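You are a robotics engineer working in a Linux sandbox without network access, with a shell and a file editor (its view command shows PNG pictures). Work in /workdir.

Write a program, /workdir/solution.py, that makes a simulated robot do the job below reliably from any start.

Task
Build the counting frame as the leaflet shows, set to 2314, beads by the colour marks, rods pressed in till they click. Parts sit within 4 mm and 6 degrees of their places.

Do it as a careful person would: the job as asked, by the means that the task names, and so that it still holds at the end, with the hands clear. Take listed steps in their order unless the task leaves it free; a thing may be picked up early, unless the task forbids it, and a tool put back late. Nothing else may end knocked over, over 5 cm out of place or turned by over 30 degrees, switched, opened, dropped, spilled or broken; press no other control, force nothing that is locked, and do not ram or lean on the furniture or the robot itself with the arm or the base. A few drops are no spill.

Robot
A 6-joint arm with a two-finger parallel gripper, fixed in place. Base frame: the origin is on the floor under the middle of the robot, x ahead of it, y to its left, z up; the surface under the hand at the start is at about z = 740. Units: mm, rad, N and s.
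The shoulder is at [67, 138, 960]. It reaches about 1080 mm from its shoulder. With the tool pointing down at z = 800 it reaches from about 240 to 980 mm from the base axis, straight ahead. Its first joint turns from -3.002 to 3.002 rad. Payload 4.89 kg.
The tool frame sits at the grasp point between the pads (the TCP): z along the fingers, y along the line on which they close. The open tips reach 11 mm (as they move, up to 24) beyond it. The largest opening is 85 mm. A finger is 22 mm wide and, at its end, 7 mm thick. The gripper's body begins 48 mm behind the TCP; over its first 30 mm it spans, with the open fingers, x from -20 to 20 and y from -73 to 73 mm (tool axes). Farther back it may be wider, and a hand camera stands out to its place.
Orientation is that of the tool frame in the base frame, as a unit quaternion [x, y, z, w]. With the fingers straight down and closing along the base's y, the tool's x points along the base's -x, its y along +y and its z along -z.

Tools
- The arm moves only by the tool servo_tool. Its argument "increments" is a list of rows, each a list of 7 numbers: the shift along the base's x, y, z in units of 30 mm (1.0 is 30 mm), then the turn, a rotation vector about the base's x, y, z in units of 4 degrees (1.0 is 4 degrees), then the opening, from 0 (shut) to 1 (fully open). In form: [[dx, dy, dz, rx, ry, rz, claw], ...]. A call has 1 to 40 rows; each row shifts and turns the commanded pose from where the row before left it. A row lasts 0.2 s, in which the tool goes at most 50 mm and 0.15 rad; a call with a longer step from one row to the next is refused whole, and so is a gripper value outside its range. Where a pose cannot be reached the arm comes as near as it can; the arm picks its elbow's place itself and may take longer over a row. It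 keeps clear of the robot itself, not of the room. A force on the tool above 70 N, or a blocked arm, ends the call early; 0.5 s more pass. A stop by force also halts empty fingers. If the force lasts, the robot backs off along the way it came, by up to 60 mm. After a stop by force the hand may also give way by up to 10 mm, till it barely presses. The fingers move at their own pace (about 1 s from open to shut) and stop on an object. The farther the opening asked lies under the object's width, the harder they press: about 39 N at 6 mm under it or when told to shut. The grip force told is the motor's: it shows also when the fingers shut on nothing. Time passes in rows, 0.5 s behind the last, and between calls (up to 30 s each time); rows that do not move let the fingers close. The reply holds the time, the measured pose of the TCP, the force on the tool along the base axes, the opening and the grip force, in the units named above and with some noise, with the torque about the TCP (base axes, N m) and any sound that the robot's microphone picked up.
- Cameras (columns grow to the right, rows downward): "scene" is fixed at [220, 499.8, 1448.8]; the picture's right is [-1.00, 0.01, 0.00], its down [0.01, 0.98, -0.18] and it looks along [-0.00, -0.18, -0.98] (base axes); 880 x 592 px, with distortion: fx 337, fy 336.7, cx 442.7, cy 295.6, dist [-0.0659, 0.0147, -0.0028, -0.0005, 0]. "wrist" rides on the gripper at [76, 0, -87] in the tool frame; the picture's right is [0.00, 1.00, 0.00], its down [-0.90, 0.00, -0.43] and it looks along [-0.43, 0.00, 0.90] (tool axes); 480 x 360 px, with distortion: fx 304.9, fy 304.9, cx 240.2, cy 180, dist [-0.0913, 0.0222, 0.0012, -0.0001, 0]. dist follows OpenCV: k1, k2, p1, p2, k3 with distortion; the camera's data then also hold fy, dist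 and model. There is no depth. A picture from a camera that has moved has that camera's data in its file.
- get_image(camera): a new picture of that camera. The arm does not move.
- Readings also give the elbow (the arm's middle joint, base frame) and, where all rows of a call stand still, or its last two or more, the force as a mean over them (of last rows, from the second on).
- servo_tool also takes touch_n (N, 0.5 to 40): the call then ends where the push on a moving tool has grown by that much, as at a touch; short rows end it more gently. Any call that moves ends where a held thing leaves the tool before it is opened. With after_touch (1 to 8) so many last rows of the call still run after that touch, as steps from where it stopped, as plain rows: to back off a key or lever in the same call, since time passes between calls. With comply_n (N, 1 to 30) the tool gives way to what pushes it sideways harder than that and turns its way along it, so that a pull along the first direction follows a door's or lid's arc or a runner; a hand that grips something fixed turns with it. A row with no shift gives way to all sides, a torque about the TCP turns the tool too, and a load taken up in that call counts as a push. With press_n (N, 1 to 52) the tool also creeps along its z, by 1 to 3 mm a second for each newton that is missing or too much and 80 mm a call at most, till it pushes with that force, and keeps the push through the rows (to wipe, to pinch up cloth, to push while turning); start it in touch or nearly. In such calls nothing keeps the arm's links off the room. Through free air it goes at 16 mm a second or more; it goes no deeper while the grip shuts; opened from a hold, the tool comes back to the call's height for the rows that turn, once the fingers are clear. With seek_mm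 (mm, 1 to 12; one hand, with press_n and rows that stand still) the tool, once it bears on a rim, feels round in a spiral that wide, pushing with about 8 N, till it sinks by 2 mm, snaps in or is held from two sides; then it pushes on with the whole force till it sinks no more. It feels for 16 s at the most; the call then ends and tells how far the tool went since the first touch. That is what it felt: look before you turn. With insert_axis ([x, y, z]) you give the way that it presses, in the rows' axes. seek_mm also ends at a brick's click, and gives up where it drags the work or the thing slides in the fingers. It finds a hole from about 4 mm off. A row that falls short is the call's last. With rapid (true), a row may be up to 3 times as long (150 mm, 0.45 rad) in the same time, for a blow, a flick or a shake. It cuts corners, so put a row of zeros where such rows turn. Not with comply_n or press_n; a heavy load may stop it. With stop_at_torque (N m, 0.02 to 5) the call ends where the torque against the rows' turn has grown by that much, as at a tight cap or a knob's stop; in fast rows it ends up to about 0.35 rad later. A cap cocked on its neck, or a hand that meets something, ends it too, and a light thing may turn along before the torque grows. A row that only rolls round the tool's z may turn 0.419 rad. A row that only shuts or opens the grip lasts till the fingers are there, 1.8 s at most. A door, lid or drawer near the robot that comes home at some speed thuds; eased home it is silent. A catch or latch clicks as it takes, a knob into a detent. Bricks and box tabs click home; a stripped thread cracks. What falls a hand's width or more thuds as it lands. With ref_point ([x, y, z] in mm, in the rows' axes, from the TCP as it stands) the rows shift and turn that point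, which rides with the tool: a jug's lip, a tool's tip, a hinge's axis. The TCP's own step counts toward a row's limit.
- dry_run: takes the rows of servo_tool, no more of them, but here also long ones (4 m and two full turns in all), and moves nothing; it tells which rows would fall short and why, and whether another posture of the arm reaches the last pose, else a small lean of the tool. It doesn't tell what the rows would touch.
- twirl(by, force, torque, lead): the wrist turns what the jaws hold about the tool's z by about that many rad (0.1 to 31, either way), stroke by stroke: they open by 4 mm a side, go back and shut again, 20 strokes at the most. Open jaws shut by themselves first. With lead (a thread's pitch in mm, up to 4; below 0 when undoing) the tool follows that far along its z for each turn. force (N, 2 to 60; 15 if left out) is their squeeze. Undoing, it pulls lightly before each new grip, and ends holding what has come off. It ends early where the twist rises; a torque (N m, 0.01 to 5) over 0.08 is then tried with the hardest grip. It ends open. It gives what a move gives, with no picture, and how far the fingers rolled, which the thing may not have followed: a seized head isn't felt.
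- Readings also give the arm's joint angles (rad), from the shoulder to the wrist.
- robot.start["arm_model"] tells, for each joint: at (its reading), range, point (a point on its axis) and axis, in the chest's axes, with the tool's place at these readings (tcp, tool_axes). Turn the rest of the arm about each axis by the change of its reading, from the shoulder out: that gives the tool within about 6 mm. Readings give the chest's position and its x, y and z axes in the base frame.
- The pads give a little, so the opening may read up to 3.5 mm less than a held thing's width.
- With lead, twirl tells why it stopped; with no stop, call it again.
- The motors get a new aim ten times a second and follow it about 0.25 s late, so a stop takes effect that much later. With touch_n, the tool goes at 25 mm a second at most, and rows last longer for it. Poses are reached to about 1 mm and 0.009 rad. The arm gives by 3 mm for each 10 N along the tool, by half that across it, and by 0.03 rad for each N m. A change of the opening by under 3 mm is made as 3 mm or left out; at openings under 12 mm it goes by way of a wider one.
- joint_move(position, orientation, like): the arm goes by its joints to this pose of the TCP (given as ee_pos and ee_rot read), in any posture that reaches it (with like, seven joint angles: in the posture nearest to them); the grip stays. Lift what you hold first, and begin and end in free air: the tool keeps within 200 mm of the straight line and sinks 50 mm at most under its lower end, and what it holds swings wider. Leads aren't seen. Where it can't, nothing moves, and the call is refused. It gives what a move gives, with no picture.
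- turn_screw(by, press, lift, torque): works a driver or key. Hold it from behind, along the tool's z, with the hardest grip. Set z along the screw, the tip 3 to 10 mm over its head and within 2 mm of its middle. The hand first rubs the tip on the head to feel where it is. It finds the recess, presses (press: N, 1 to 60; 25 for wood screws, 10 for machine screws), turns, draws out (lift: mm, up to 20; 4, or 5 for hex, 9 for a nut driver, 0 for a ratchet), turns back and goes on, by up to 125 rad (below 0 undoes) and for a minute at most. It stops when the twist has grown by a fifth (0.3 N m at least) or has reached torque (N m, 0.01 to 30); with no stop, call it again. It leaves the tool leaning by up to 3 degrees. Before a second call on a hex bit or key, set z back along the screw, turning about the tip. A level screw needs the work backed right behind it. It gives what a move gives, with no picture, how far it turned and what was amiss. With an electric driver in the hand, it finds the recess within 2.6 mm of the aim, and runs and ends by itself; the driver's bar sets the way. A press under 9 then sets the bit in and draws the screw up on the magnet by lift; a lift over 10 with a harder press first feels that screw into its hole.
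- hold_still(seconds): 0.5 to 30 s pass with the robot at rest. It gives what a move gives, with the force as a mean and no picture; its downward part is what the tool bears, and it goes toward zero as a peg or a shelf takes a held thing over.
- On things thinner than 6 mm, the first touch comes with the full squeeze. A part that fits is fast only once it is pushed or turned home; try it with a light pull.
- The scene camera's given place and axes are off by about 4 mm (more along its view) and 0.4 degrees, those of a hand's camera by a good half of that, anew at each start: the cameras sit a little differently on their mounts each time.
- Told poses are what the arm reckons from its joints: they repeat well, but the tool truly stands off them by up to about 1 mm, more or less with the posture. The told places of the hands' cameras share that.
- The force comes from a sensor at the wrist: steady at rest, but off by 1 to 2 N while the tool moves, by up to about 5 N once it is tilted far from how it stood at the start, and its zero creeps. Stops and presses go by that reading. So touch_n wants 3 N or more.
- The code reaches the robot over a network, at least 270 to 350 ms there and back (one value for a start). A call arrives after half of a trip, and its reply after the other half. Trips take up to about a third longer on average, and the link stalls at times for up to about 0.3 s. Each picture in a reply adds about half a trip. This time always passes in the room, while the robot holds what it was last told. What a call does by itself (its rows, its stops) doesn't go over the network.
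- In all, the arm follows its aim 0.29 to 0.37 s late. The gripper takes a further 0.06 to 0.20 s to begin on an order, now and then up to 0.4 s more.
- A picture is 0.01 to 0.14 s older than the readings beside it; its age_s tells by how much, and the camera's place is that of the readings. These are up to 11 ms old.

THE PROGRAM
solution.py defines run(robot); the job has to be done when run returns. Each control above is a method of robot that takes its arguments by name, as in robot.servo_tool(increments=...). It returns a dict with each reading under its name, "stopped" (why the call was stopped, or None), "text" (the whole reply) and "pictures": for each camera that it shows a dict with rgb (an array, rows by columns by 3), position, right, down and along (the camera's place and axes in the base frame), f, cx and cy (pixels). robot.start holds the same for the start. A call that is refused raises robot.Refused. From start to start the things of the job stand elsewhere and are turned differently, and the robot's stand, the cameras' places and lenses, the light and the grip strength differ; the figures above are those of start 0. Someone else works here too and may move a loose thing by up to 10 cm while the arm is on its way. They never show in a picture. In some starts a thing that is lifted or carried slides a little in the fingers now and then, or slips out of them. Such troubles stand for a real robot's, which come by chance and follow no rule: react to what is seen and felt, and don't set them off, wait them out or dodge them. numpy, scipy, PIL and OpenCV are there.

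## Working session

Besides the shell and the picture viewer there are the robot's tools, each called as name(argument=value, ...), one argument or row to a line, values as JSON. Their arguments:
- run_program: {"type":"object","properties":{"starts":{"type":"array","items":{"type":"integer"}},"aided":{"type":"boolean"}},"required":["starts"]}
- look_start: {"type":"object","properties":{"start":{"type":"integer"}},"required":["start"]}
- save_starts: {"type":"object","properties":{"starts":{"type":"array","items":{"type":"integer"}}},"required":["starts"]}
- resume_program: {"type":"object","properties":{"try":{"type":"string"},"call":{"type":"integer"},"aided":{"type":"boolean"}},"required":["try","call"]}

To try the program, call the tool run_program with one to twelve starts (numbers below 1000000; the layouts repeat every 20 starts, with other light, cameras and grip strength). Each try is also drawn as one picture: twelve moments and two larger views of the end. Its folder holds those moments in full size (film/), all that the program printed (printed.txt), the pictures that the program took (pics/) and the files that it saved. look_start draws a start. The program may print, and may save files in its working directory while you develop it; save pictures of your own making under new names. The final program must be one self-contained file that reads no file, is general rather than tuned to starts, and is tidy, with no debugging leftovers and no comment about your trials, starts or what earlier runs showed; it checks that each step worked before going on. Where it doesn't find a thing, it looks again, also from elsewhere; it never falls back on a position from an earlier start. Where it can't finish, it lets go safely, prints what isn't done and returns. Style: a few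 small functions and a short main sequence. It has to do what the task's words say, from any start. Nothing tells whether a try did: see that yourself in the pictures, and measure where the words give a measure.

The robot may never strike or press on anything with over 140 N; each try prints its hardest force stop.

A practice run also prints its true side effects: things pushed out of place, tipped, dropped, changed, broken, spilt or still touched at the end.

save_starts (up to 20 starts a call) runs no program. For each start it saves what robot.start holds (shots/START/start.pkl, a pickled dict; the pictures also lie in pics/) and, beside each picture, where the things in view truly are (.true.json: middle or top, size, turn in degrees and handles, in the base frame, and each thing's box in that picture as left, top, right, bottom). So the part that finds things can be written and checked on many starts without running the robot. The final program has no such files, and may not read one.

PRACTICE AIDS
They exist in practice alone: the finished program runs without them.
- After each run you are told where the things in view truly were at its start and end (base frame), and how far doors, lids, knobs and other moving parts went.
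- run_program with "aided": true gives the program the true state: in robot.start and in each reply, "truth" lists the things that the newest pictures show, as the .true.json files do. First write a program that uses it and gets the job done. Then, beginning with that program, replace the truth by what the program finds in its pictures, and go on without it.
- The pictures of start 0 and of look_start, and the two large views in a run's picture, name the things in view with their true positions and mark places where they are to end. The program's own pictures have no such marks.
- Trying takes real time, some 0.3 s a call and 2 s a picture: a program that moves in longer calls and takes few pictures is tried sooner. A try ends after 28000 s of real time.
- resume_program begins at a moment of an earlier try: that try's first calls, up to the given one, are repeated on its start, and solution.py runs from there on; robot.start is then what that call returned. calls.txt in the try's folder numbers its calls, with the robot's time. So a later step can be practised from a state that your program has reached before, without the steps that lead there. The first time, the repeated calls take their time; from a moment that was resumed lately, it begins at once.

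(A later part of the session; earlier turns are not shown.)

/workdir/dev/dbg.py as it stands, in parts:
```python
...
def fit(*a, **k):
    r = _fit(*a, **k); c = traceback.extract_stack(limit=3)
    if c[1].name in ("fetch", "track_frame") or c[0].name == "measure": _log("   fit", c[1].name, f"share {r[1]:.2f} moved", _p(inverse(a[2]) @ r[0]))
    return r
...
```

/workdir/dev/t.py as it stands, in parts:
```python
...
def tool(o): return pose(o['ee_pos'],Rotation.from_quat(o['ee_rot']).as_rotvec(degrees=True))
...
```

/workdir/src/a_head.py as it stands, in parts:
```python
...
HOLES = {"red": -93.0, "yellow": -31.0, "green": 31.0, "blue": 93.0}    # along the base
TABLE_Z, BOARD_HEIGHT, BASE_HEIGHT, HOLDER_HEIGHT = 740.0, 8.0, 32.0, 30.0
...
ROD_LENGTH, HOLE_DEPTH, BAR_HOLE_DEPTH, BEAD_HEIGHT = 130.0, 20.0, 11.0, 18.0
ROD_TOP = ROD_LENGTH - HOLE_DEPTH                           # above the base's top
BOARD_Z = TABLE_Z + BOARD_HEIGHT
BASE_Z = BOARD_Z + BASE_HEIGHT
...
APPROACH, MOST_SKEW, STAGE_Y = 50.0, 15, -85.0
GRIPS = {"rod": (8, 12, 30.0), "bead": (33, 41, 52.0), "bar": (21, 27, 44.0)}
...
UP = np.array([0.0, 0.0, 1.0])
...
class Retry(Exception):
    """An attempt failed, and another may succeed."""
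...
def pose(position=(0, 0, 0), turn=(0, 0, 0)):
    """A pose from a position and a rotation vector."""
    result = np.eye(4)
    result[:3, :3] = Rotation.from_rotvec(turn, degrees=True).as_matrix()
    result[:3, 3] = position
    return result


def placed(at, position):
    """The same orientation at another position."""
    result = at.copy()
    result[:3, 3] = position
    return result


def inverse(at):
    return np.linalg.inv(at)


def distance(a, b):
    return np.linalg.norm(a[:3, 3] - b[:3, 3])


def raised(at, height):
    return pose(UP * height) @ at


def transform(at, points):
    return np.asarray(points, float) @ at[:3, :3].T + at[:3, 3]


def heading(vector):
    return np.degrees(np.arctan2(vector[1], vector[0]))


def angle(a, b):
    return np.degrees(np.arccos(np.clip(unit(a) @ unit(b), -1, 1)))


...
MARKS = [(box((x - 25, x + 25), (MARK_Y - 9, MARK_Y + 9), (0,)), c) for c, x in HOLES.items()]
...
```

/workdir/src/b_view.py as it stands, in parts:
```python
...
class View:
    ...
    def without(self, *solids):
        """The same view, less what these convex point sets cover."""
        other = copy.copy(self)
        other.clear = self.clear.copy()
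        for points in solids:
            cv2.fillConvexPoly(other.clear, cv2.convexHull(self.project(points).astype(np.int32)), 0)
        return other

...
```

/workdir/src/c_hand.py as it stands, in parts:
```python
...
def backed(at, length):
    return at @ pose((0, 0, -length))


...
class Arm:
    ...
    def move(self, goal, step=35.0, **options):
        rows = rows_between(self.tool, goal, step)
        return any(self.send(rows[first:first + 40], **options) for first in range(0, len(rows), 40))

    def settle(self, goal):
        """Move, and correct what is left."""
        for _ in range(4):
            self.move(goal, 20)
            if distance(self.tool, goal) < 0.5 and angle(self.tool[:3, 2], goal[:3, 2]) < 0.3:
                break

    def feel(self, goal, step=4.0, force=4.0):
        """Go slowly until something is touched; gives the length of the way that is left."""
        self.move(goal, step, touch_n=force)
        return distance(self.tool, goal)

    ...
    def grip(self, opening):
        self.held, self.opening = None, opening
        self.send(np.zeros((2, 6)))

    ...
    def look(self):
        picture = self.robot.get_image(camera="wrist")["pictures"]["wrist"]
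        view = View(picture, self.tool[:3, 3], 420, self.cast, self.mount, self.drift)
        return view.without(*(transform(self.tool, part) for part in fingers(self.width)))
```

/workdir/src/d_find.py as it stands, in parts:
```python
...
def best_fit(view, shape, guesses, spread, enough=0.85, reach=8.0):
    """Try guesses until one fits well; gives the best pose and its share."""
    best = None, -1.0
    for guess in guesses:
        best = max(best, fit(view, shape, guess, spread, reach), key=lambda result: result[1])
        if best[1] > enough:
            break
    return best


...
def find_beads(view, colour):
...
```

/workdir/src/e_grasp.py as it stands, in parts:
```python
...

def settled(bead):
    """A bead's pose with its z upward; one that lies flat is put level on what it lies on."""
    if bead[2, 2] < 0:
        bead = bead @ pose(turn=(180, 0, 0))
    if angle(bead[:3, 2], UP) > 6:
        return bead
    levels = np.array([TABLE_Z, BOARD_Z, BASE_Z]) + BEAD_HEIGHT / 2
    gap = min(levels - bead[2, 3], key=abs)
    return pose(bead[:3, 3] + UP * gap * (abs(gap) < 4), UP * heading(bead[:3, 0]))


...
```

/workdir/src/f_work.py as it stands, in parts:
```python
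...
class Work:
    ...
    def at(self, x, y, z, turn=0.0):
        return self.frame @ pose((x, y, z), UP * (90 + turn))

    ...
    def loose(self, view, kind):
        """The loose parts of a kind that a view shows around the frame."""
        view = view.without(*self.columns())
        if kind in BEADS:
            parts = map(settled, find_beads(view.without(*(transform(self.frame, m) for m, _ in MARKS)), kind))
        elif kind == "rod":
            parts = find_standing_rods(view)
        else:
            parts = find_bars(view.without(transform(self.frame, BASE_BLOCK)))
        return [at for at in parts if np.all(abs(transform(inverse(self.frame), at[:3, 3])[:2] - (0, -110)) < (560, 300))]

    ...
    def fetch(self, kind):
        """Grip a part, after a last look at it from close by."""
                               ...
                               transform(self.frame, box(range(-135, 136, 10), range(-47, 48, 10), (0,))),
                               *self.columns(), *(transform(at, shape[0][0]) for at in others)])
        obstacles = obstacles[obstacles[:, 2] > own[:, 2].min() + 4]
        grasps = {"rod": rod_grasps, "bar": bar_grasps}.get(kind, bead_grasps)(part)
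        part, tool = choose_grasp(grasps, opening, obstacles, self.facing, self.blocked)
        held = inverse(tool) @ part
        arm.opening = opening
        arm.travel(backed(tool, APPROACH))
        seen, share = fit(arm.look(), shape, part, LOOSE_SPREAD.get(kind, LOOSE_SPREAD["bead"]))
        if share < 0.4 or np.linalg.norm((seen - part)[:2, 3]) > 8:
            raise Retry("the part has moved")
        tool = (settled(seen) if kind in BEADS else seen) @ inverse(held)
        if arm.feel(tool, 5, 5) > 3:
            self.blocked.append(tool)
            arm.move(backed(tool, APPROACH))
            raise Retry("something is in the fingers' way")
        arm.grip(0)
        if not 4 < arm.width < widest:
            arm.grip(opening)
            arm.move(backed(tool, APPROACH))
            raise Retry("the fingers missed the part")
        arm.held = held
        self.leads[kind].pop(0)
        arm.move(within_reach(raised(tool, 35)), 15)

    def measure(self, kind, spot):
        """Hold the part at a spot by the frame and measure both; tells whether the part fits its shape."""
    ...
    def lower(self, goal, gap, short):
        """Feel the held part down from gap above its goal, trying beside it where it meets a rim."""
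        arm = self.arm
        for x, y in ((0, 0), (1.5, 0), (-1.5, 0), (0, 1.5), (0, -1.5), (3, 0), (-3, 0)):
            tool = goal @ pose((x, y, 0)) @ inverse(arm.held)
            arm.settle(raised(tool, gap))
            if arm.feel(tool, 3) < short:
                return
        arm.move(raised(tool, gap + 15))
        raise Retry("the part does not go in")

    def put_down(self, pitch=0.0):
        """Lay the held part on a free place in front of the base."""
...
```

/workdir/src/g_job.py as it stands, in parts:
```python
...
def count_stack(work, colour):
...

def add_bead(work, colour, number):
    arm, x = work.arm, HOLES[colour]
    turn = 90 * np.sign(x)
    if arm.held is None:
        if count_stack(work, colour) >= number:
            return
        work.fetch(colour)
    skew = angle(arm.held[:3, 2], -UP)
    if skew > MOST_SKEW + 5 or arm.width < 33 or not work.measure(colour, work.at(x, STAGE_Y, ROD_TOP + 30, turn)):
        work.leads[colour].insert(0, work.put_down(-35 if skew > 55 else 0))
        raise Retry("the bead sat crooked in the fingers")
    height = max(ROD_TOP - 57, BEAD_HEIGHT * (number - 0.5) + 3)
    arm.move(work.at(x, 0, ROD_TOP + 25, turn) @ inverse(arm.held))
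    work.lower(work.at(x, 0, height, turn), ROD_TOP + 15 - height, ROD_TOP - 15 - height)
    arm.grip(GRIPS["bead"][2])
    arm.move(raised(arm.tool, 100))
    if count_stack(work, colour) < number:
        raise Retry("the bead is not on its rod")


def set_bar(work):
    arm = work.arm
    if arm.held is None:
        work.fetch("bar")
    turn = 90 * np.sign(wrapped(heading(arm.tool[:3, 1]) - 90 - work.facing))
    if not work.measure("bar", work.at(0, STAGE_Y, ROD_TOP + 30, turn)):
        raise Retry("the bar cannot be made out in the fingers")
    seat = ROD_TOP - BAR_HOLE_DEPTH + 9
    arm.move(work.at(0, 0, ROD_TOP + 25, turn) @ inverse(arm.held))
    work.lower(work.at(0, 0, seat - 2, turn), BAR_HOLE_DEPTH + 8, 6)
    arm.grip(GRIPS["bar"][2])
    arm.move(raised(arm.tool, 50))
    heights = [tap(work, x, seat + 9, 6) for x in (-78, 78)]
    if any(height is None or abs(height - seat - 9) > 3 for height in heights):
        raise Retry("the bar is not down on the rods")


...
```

View /workdir/runs/008_start0/film.png

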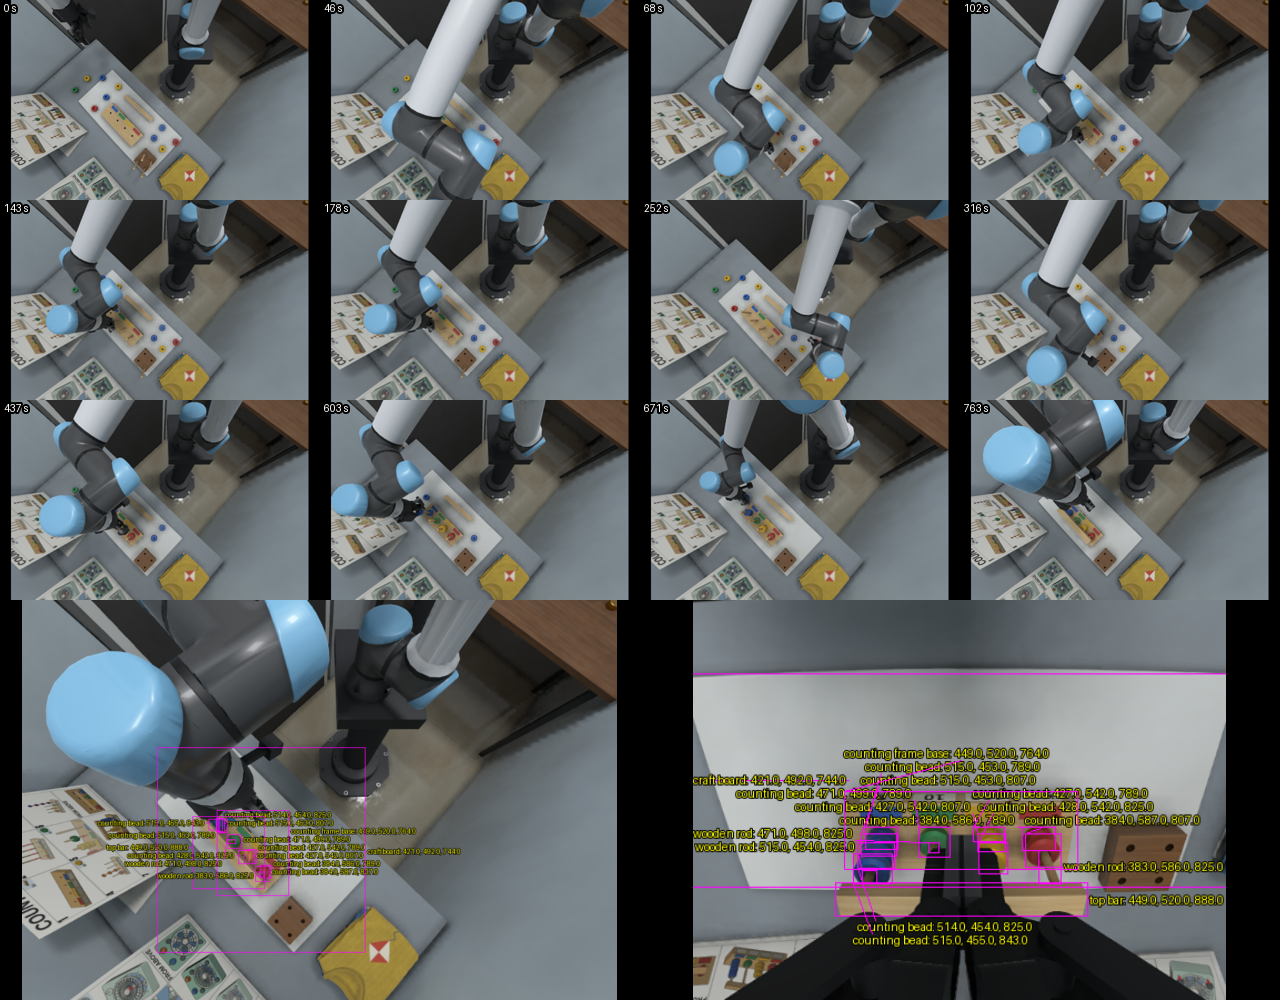

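```bash
cd /workdir && cut -c1-170 runs/008_start0/log.txt | tail -n +131 | grep -v -E "track_frame|servo|count_stack" | head -120; ls -l --time-style=full-iso runs/008_start0/ | awk '{print $7,$9}' | sort | sed -n '1,4p;$p'; ls -l --time-style=full-iso runs/008_start0/pics | awk '{print $7,$9}' | sort | sed -n '1,4p;$p'; du -sh runs/008_start0; df -h /workdir | tail -1
```

```text
[171 302] fetch ['red'] 38.0
[175 309]    fit best_fit share 0.85 moved [-0.53  0.28  0.22] [-0.06  1.48 -0.  ]
[175 309] measure ['red'] True held [-0.13  0.29 15.71] [-0.06  1.48 -0.  ] frame [448.78 520.09 779.84] [ -0.    -0.   -44.91]
[180 317] settle [] err [-0.45 -0.13 -0.14] 0.44
[181 323] feel [3] left 0.6 err [-0.45 -0.43  0.06]
[185 330] add_bead ['red', 2] 
[189 336] choose_grasp [] part [486.81 289.31 749.  ] [ 0.  0. 45.] yaw 45 held [ 0.   0.  15.5] [0. 0. 0.] crowd -0.0
[192 340]    fit fetch share 0.73 moved [-1.04  0.11  3.56] [-0.32 -2.13  0.  ]
[193 344] feel [5, 5] left 4.2 err [0.51 0.55 4.1 ]
[194 345] fetch ['yellow'] RAISED Retry("something is in the fingers' way")
[194 345] add_bead ['yellow', 1] RAISED Retry("something is in the fingers' way")
[199 353] choose_grasp [] part [486.63 289.   749.  ] [ 0.  0. 90.] yaw 90 held [ 0.   0.  15.5] [0. 0. 0.] crowd -0.0
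[202 358]    fit fetch share 0.74 moved [-0.64  2.38  5.36] [-1.38  0.77 -0.  ]
[203 362] feel [5, 5] left 0.7 err [0.26 0.64 0.  ]
[205 365] fetch ['yellow'] 37.6
[209 374]    fit best_fit share 0.84 moved [2.29 0.13 0.24] [-0.05  0.76  0.01]
[209 374] measure ['yellow'] True held [ 2.5   0.15 15.74] [-0.05  0.76  0.01] frame [448.7  519.99 779.81] [ -0.     0.   -44.99]
[211 377] settle [] err [-0.4   0.21 -0.18] 0.25
[212 383] feel [3] left 0.5 err [-0.1   0.11 -0.48]
[216 390] add_bead ['yellow', 1] 
[220 396] choose_grasp [] part [214.61 667.13 749.  ] [ 0.  0. 45.] yaw 45 held [ 0.   0.  15.5] [0. 0. 0.] crowd -0.0
[223 400]    fit fetch share 0.90 moved [-2.74  0.39  6.25] [-0.22 -0.04 -0.  ]
[224 403] feel [5, 5] left 0.8 err [ 0.31  0.53 -0.5 ]
[226 407] fetch ['yellow'] 38.0
[230 414]    fit best_fit share 0.75 moved [ 1.63  0.19 -0.76] [-0.36  1.49 -0.01]
[230 414]    fit best_fit share 0.75 moved [ 1.62  0.19 -5.71] [-0.35  1.4  -0.01]
[230 414]    fit best_fit share 0.74 moved [ 1.81  0.2  -0.3 ] [ -0.35 -18.01  -0.02]
[230 414]    fit best_fit share 0.75 moved [ 1.39  0.2  -1.09] [-0.36 20.8   0.04]
[230 414] measure ['yellow'] True held [ 1.89  0.3  14.95] [-0.36  0.8  -0.03] frame [448.57 520.12 779.81] [ -0.     0.   -45.01]
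[235 421] settle [] err [-0.8  -0.01  0.42] 0.36
[236 428] feel [3] left 0.5 err [-0.1   0.09 -0.48]
[240 435] add_bead ['yellow', 2] 
[244 441] choose_grasp [] part [703.82 225.88 743.65] [ 0.  0. 45.] yaw 45 held [ 0.   0.  15.5] [0. 0. 0.] crowd -0.0
[247 446]    fit fetch share 1.00 moved [-2.52  0.39  5.56] [-0.16 -0.12 -0.  ]
[248 449] feel [5, 5] left 0.8 err [ 0.43 -0.67 -0.1 ]
[250 453] fetch ['yellow'] 37.6
[254 460]    fit best_fit share 0.79 moved [-0.17  0.07 -0.63] [-0.01  0.56 -0.01]
[254 460]    fit best_fit share 0.79 moved [-0.19  0.06 -5.59] [-0.03  0.51 -0.01]
[254 460]    fit best_fit share 0.48 moved [-9.24  0.28  4.51] [-0.3   4.91  0.01]
[254 460]    fit best_fit share 0.79 moved [-0.33  0.05 -0.4 ] [-0.07 20.2   0.01]
[254 460] measure ['yellow'] True held [-0.02  0.07 14.87] [-0.01  0.56 -0.01] frame [448.56 520.13 779.79] [ -0.     0.   -44.97]
[259 468] settle [] err [-0.76  0.39 -0.15] 0.29
[260 474] feel [3] left 0.6 err [-0.26  0.39 -0.35]
[264 481] add_bead ['yellow', 3] 
[268 487] choose_grasp [] part [776.38 301.28 749.  ] [ 0.  0. 45.] yaw 45 held [ 0.   0.  15.5] [0. 0. 0.] crowd -0.0
[271 491]    fit fetch share 0.96 moved [-1.1   0.21  0.44] [ 0.02 -0.04  0.  ]
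[272 495] feel [5, 5] left 1.4 err [0.85 0.65 0.9 ]
[274 499] fetch ['green'] 36.4
[278 506]    fit best_fit share 0.99 moved [0.36 0.33 1.42] [ 0.02  0.74 -0.01]
[278 506] measure ['green'] True held [ 0.56  0.33 16.92] [ 0.02  0.74 -0.01] frame [448.76 520.29 779.76] [ -0.     0.   -45.06]
[283 514] settle [] err [-0.15 -0.12 -0.49] 0.19
[284 520] feel [3] left 0.5 err [ 0.35 -0.02 -0.29]
[288 527] add_bead ['green', 1] 
[292 532] choose_grasp [] part [212.57 544.85 749.  ] [ 0.  0. 45.] yaw 45 held [ 0.   0.  15.5] [0. 0. 0.] crowd -0.0
[295 537]    fit fetch share 0.92 moved [-2.64  0.41  7.86] [0.24 0.78 0.  ]
[296 540] feel [5, 5] left 0.9 err [ 0.69 -0.37 -0.5 ]
[298 544] fetch ['blue'] 38.0
[302 551]    fit best_fit share 0.95 moved [ 0.06 -0.09 -0.78] [ 0.28  1.68 -0.  ]
[302 551] measure ['blue'] True held [ 0.52 -0.17 14.71] [ 0.28  1.68 -0.  ] frame [449.23 520.67 779.78] [ -0.     0.   -45.13]
[307 559] settle [] err [-0.31  0.55 -0.6 ] 0.19
[308 564] feel [3] left 0.5 err [-0.41 -0.25 -0.1 ]
[312 572] add_bead ['blue', 1] 
[316 577] choose_grasp [] part [594.31 226.79 749.  ] [ 0.  0. 45.] yaw 45 held [ 0.   0.  15.5] [0. 0. 0.] crowd -0.0
[319 582]    fit fetch share 0.97 moved [-2.72  0.25  8.25] [-0.42  1.24 -0.  ]
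[320 585] feel [5, 5] left 0.6 err [ 0.19 -0.35  0.4 ]
[322 589] fetch ['blue'] 38.0
[326 596]    fit best_fit share 0.96 moved [-0.44 -0.    0.11] [ 0.41  1.45 -0.01]
[326 596] measure ['blue'] True held [-0.05 -0.11 15.6 ] [ 0.41  1.45 -0.01] frame [448.95 520.72 779.79] [ -0.    0.  -45.1]
[331 603] settle [] err [ 0.09  0.06 -0.09] 0.32
[332 609] feel [3] left 0.2 err [0.19 0.06 0.01]
[336 616] add_bead ['blue', 2] 
[340 622] choose_grasp [] part [262.28 604.5  749.  ] [ 0.  0. 45.] yaw 45 held [ 0.   0.  15.5] [0. 0. 0.] crowd -0.0
[343 626]    fit fetch share 0.96 moved [-2.96  0.73  8.1 ] [ 0.1   0.64 -0.  ]
[344 629] feel [5, 5] left 0.7 err [0.44 0.58 0.  ]
[346 633] fetch ['blue'] 38.0
[350 640]    fit best_fit share 0.97 moved [0.66 0.18 0.16] [ 0.22  0.37 -0.01]
[350 640] measure ['blue'] True held [ 0.76  0.12 15.66] [ 0.22  0.37 -0.01] frame [448.9  520.64 779.78] [ -0.     0.   -45.12]
[353 645] settle [] err [ 0.02 -0.13  0.16] 0.27
[354 651] feel [3] left 0.8 err [ 0.12  0.37 -0.74]
[358 658] add_bead ['blue', 3] 
[362 663] choose_grasp [] part [560.14 355.66 749.  ] [ 0.  0. 30.] yaw 30 held [-0.  -0.  15.5] [-0.  0. -0.] crowd 0.0
[365 667]    fit fetch share 0.95 moved [-2.23 -0.48  7.61] [ 0.03  1.42 -0.  ]
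[366 671] feel [5, 5] left 0.3 err [-0.05  0.17  0.2 ]
[368 674] fetch ['blue'] 36.4
[372 682]    fit best_fit share 0.99 moved [ 0.03  0.33 -0.01] [ 0.28  0.89 -0.01]
[372 682] measure ['blue'] True held [ 0.27  0.26 15.49] [ 0.28  0.89 -0.01] frame [448.86 520.65 779.79] [ -0.     0.   -45.12]
[374 686] settle [] err [-0.3   0.1   0.33] 0.13
[375 691] feel [3] left 0.8 err [-0.2   0.5  -0.57]
[379 698] add_bead ['blue', 4] 
[381 700] choose_grasp [] part [353.4  424.41 756.96] [  0.08   0.21 -41.86] yaw -42 held [-40.    0.   16.6] [0. 0. 0.] crowd -0.0
[384 707]    fit fetch share 1.00 moved [-0.26  0.3   0.32] [-0.    0.07 -0.14]
[385 711] feel [5, 5] left 0.6 err [ 0.25 -0.12  0.53]
[387 714] fetch ['bar'] 23.9
[391 719]    fit best_fit share 0.96 moved [0.22 0.37 0.58] [-0.11 -0.19  0.16]
[391 719] measure ['bar'] True held [-39.83   0.29  17.05] [-0.11 -0.19  0.16] frame [448.56 520.26 779.77] [ -0.     0.   -45.03]
[396 727] settle [] err [-0.29 -1.04  0.35] 0.42
[397 730] feel [3] left 2.7 err [-0.09  0.36  2.65]
[403 738] settle [] err [-0.03  0.05 -0.17] 0.16
[404 742] feel [2] left 5.7 err [0.57 0.45 5.63]
[406 746] tap [-78, 6] 116.5310249431434
[410 752] settle [] err [-0.28 -0.08  0.03] 0.00
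[411 756] feel [2] left 5.5 err [-0.28  0.12  5.53]
[413 759] tap [78, 6] 116.5310249431434
[413 759] set_bar [] 
 
00:00:00.000000000 calls.txt
00:00:00.000000000 film.png
21:39:25.771260470 solution.py
21:52:52.003080909 film
 
00:00:00.000000000 000_scene.json
00:00:00.000000000 000_scene.png
00:00:00.000000000 000_wrist.json
00:00:00.000000000 442_wrist.png
44M	runs/008_start0
/dev/vda        252G  1.9G   80G   3% /
```

```bash
cd /workdir && python3 - <<'E'
def sub(f,a,b):
    s=open(f).read(); assert a in s,(f,a); open(f,'w').write(s.replace(a,b))
sub('src/c_hand.py','''        """Move, and correct what is left."""
        for _ in range(4):
            self.move(goal, 20)
            if distance(self.tool, goal) < 0.5 and angle(self.tool[:3, 2], goal[:3, 2]) < 0.3:
                break
''','''        """Come down to a pose in short moves, each correcting what the last one left."""
        for height in (8, 4, 2, 0):
            self.move(raised(goal, height), 20)
            if height < 8 and np.linalg.norm((self.tool - goal)[:2, 3]) < 0.35:
                break
''')
sub('src/f_work.py','''            if arm.feel(tool, 3) < short:
                return
''','''            if arm.feel(tool, 3) < short or arm.feel(tool, 1.5, 9) < short:
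                return
''')
sub('src/d_find.py','''        best = max(best, fit(view, shape, guess, spread, reach), key=lambda result: result[1])
''','''        at, share = fit(view, shape, guess, spread, reach)
        if share > best[1] + 0.04:
            best = at, share
''')
sub('src/e_grasp.py','''def settled(bead):
    """A bead's pose with its z upward; one that lies flat is put level on what it lies on."""''','''def settled(bead, view):
    """A bead's pose with its z upward; one that lies flat is put level on what it lies on.

    Gloss on its rim makes a bead seem smaller, so a little lower, than it is."""''')
sub('src/e_grasp.py','''    levels = np.array([TABLE_Z, BOARD_Z, BASE_Z]) + BEAD_HEIGHT / 2
    gap = min(levels - bead[2, 3], key=abs)
    return pose(bead[:3, 3] + UP * gap * (abs(gap) < 4), UP * heading(bead[:3, 0]))
''','''    gaps = np.array([TABLE_Z, BOARD_Z, BASE_Z]) + BEAD_HEIGHT / 2 - bead[2, 3]
    gap = next((gap for gap in gaps if -2 < gap < 10), 0)
    sight = view.camera[:3, 3] - bead[:3, 3]
    return pose(bead[:3, 3] + sight * gap / sight[2], UP * heading(bead[:3, 0]))
''')
sub('src/f_work.py','''            parts = map(settled, find_beads(view.without(*(transform(self.frame, m) for m, _ in MARKS)), kind))
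''','''            beads = find_beads(view.without(*(transform(self.frame, m) for m, _ in MARKS)), kind)
            parts = [settled(bead, view) for bead in beads]
''')
sub('src/f_work.py','''        seen, share = fit(arm.look(), shape,''','''        view = arm.look()
        seen, share = fit(view, shape,''')
sub('src/f_work.py','(settled(seen) if','(settled(seen, view) if')
sub('src/f_work.py','''        if arm.feel(tool, 5, 5) > 3:
            self.blocked.append(tool)
            arm.move(backed(tool, APPROACH))
            raise Retry("something is in the fingers' way")
''','''        left = arm.feel(tool, 5, 5)
        if left > (7 if any(distance(tool, other) < 25 for other in self.blocked) else 3):
            self.blocked.append(tool)
            arm.move(backed(tool, APPROACH))
            raise Retry("something is in the fingers' way")
        if left > 2:
            arm.move(backed(arm.tool, 3))
''')
s=open('src/g_job.py').read()
a=s.index('def add_bead'); b=s.index('def set_bar')
s=s[:a]+'''def thread_bead(work, colour, number):
    arm, x = work.arm, HOLES[colour]
    turn = 90 * np.sign(x)
    if arm.held is None:
        work.fetch(colour)
    skew = angle(arm.held[:3, 2], -UP)
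    if skew > MOST_SKEW + 5 or arm.width < 33 or not work.measure(colour, work.at(x, STAGE_Y, ROD_TOP + 30, turn)):
        work.leads[colour].insert(0, work.put_down(-35 if skew > 55 else 0))
        raise Retry("the bead sat crooked in the fingers")
    height = max(ROD_TOP - 57, BEAD_HEIGHT * (number - 0.5) + 3)
    work.lower(work.at(x, 0, height, turn), ROD_TOP + 15 - height, ROD_TOP - 15 - height)
    arm.grip(GRIPS["bead"][2])


def add_bead(work, colour, number):
    try:
        thread_bead(work, colour, number)
    except Dropped:
        work.leads[colour].insert(0, placed(work.arm.tool, (*work.arm.tool[:2, 3], BOARD_Z)))
    if count_stack(work, colour) < number:
        raise Retry("the bead is not on its rod")


'''+s[b:]
s=s.replace('''    arm.move(work.at(0, 0, ROD_TOP + 25, turn) @ inverse(arm.held))
''','')
open('src/g_job.py','w').write(s)
E
dev/build.sh
```

```text
985 solution.py
```

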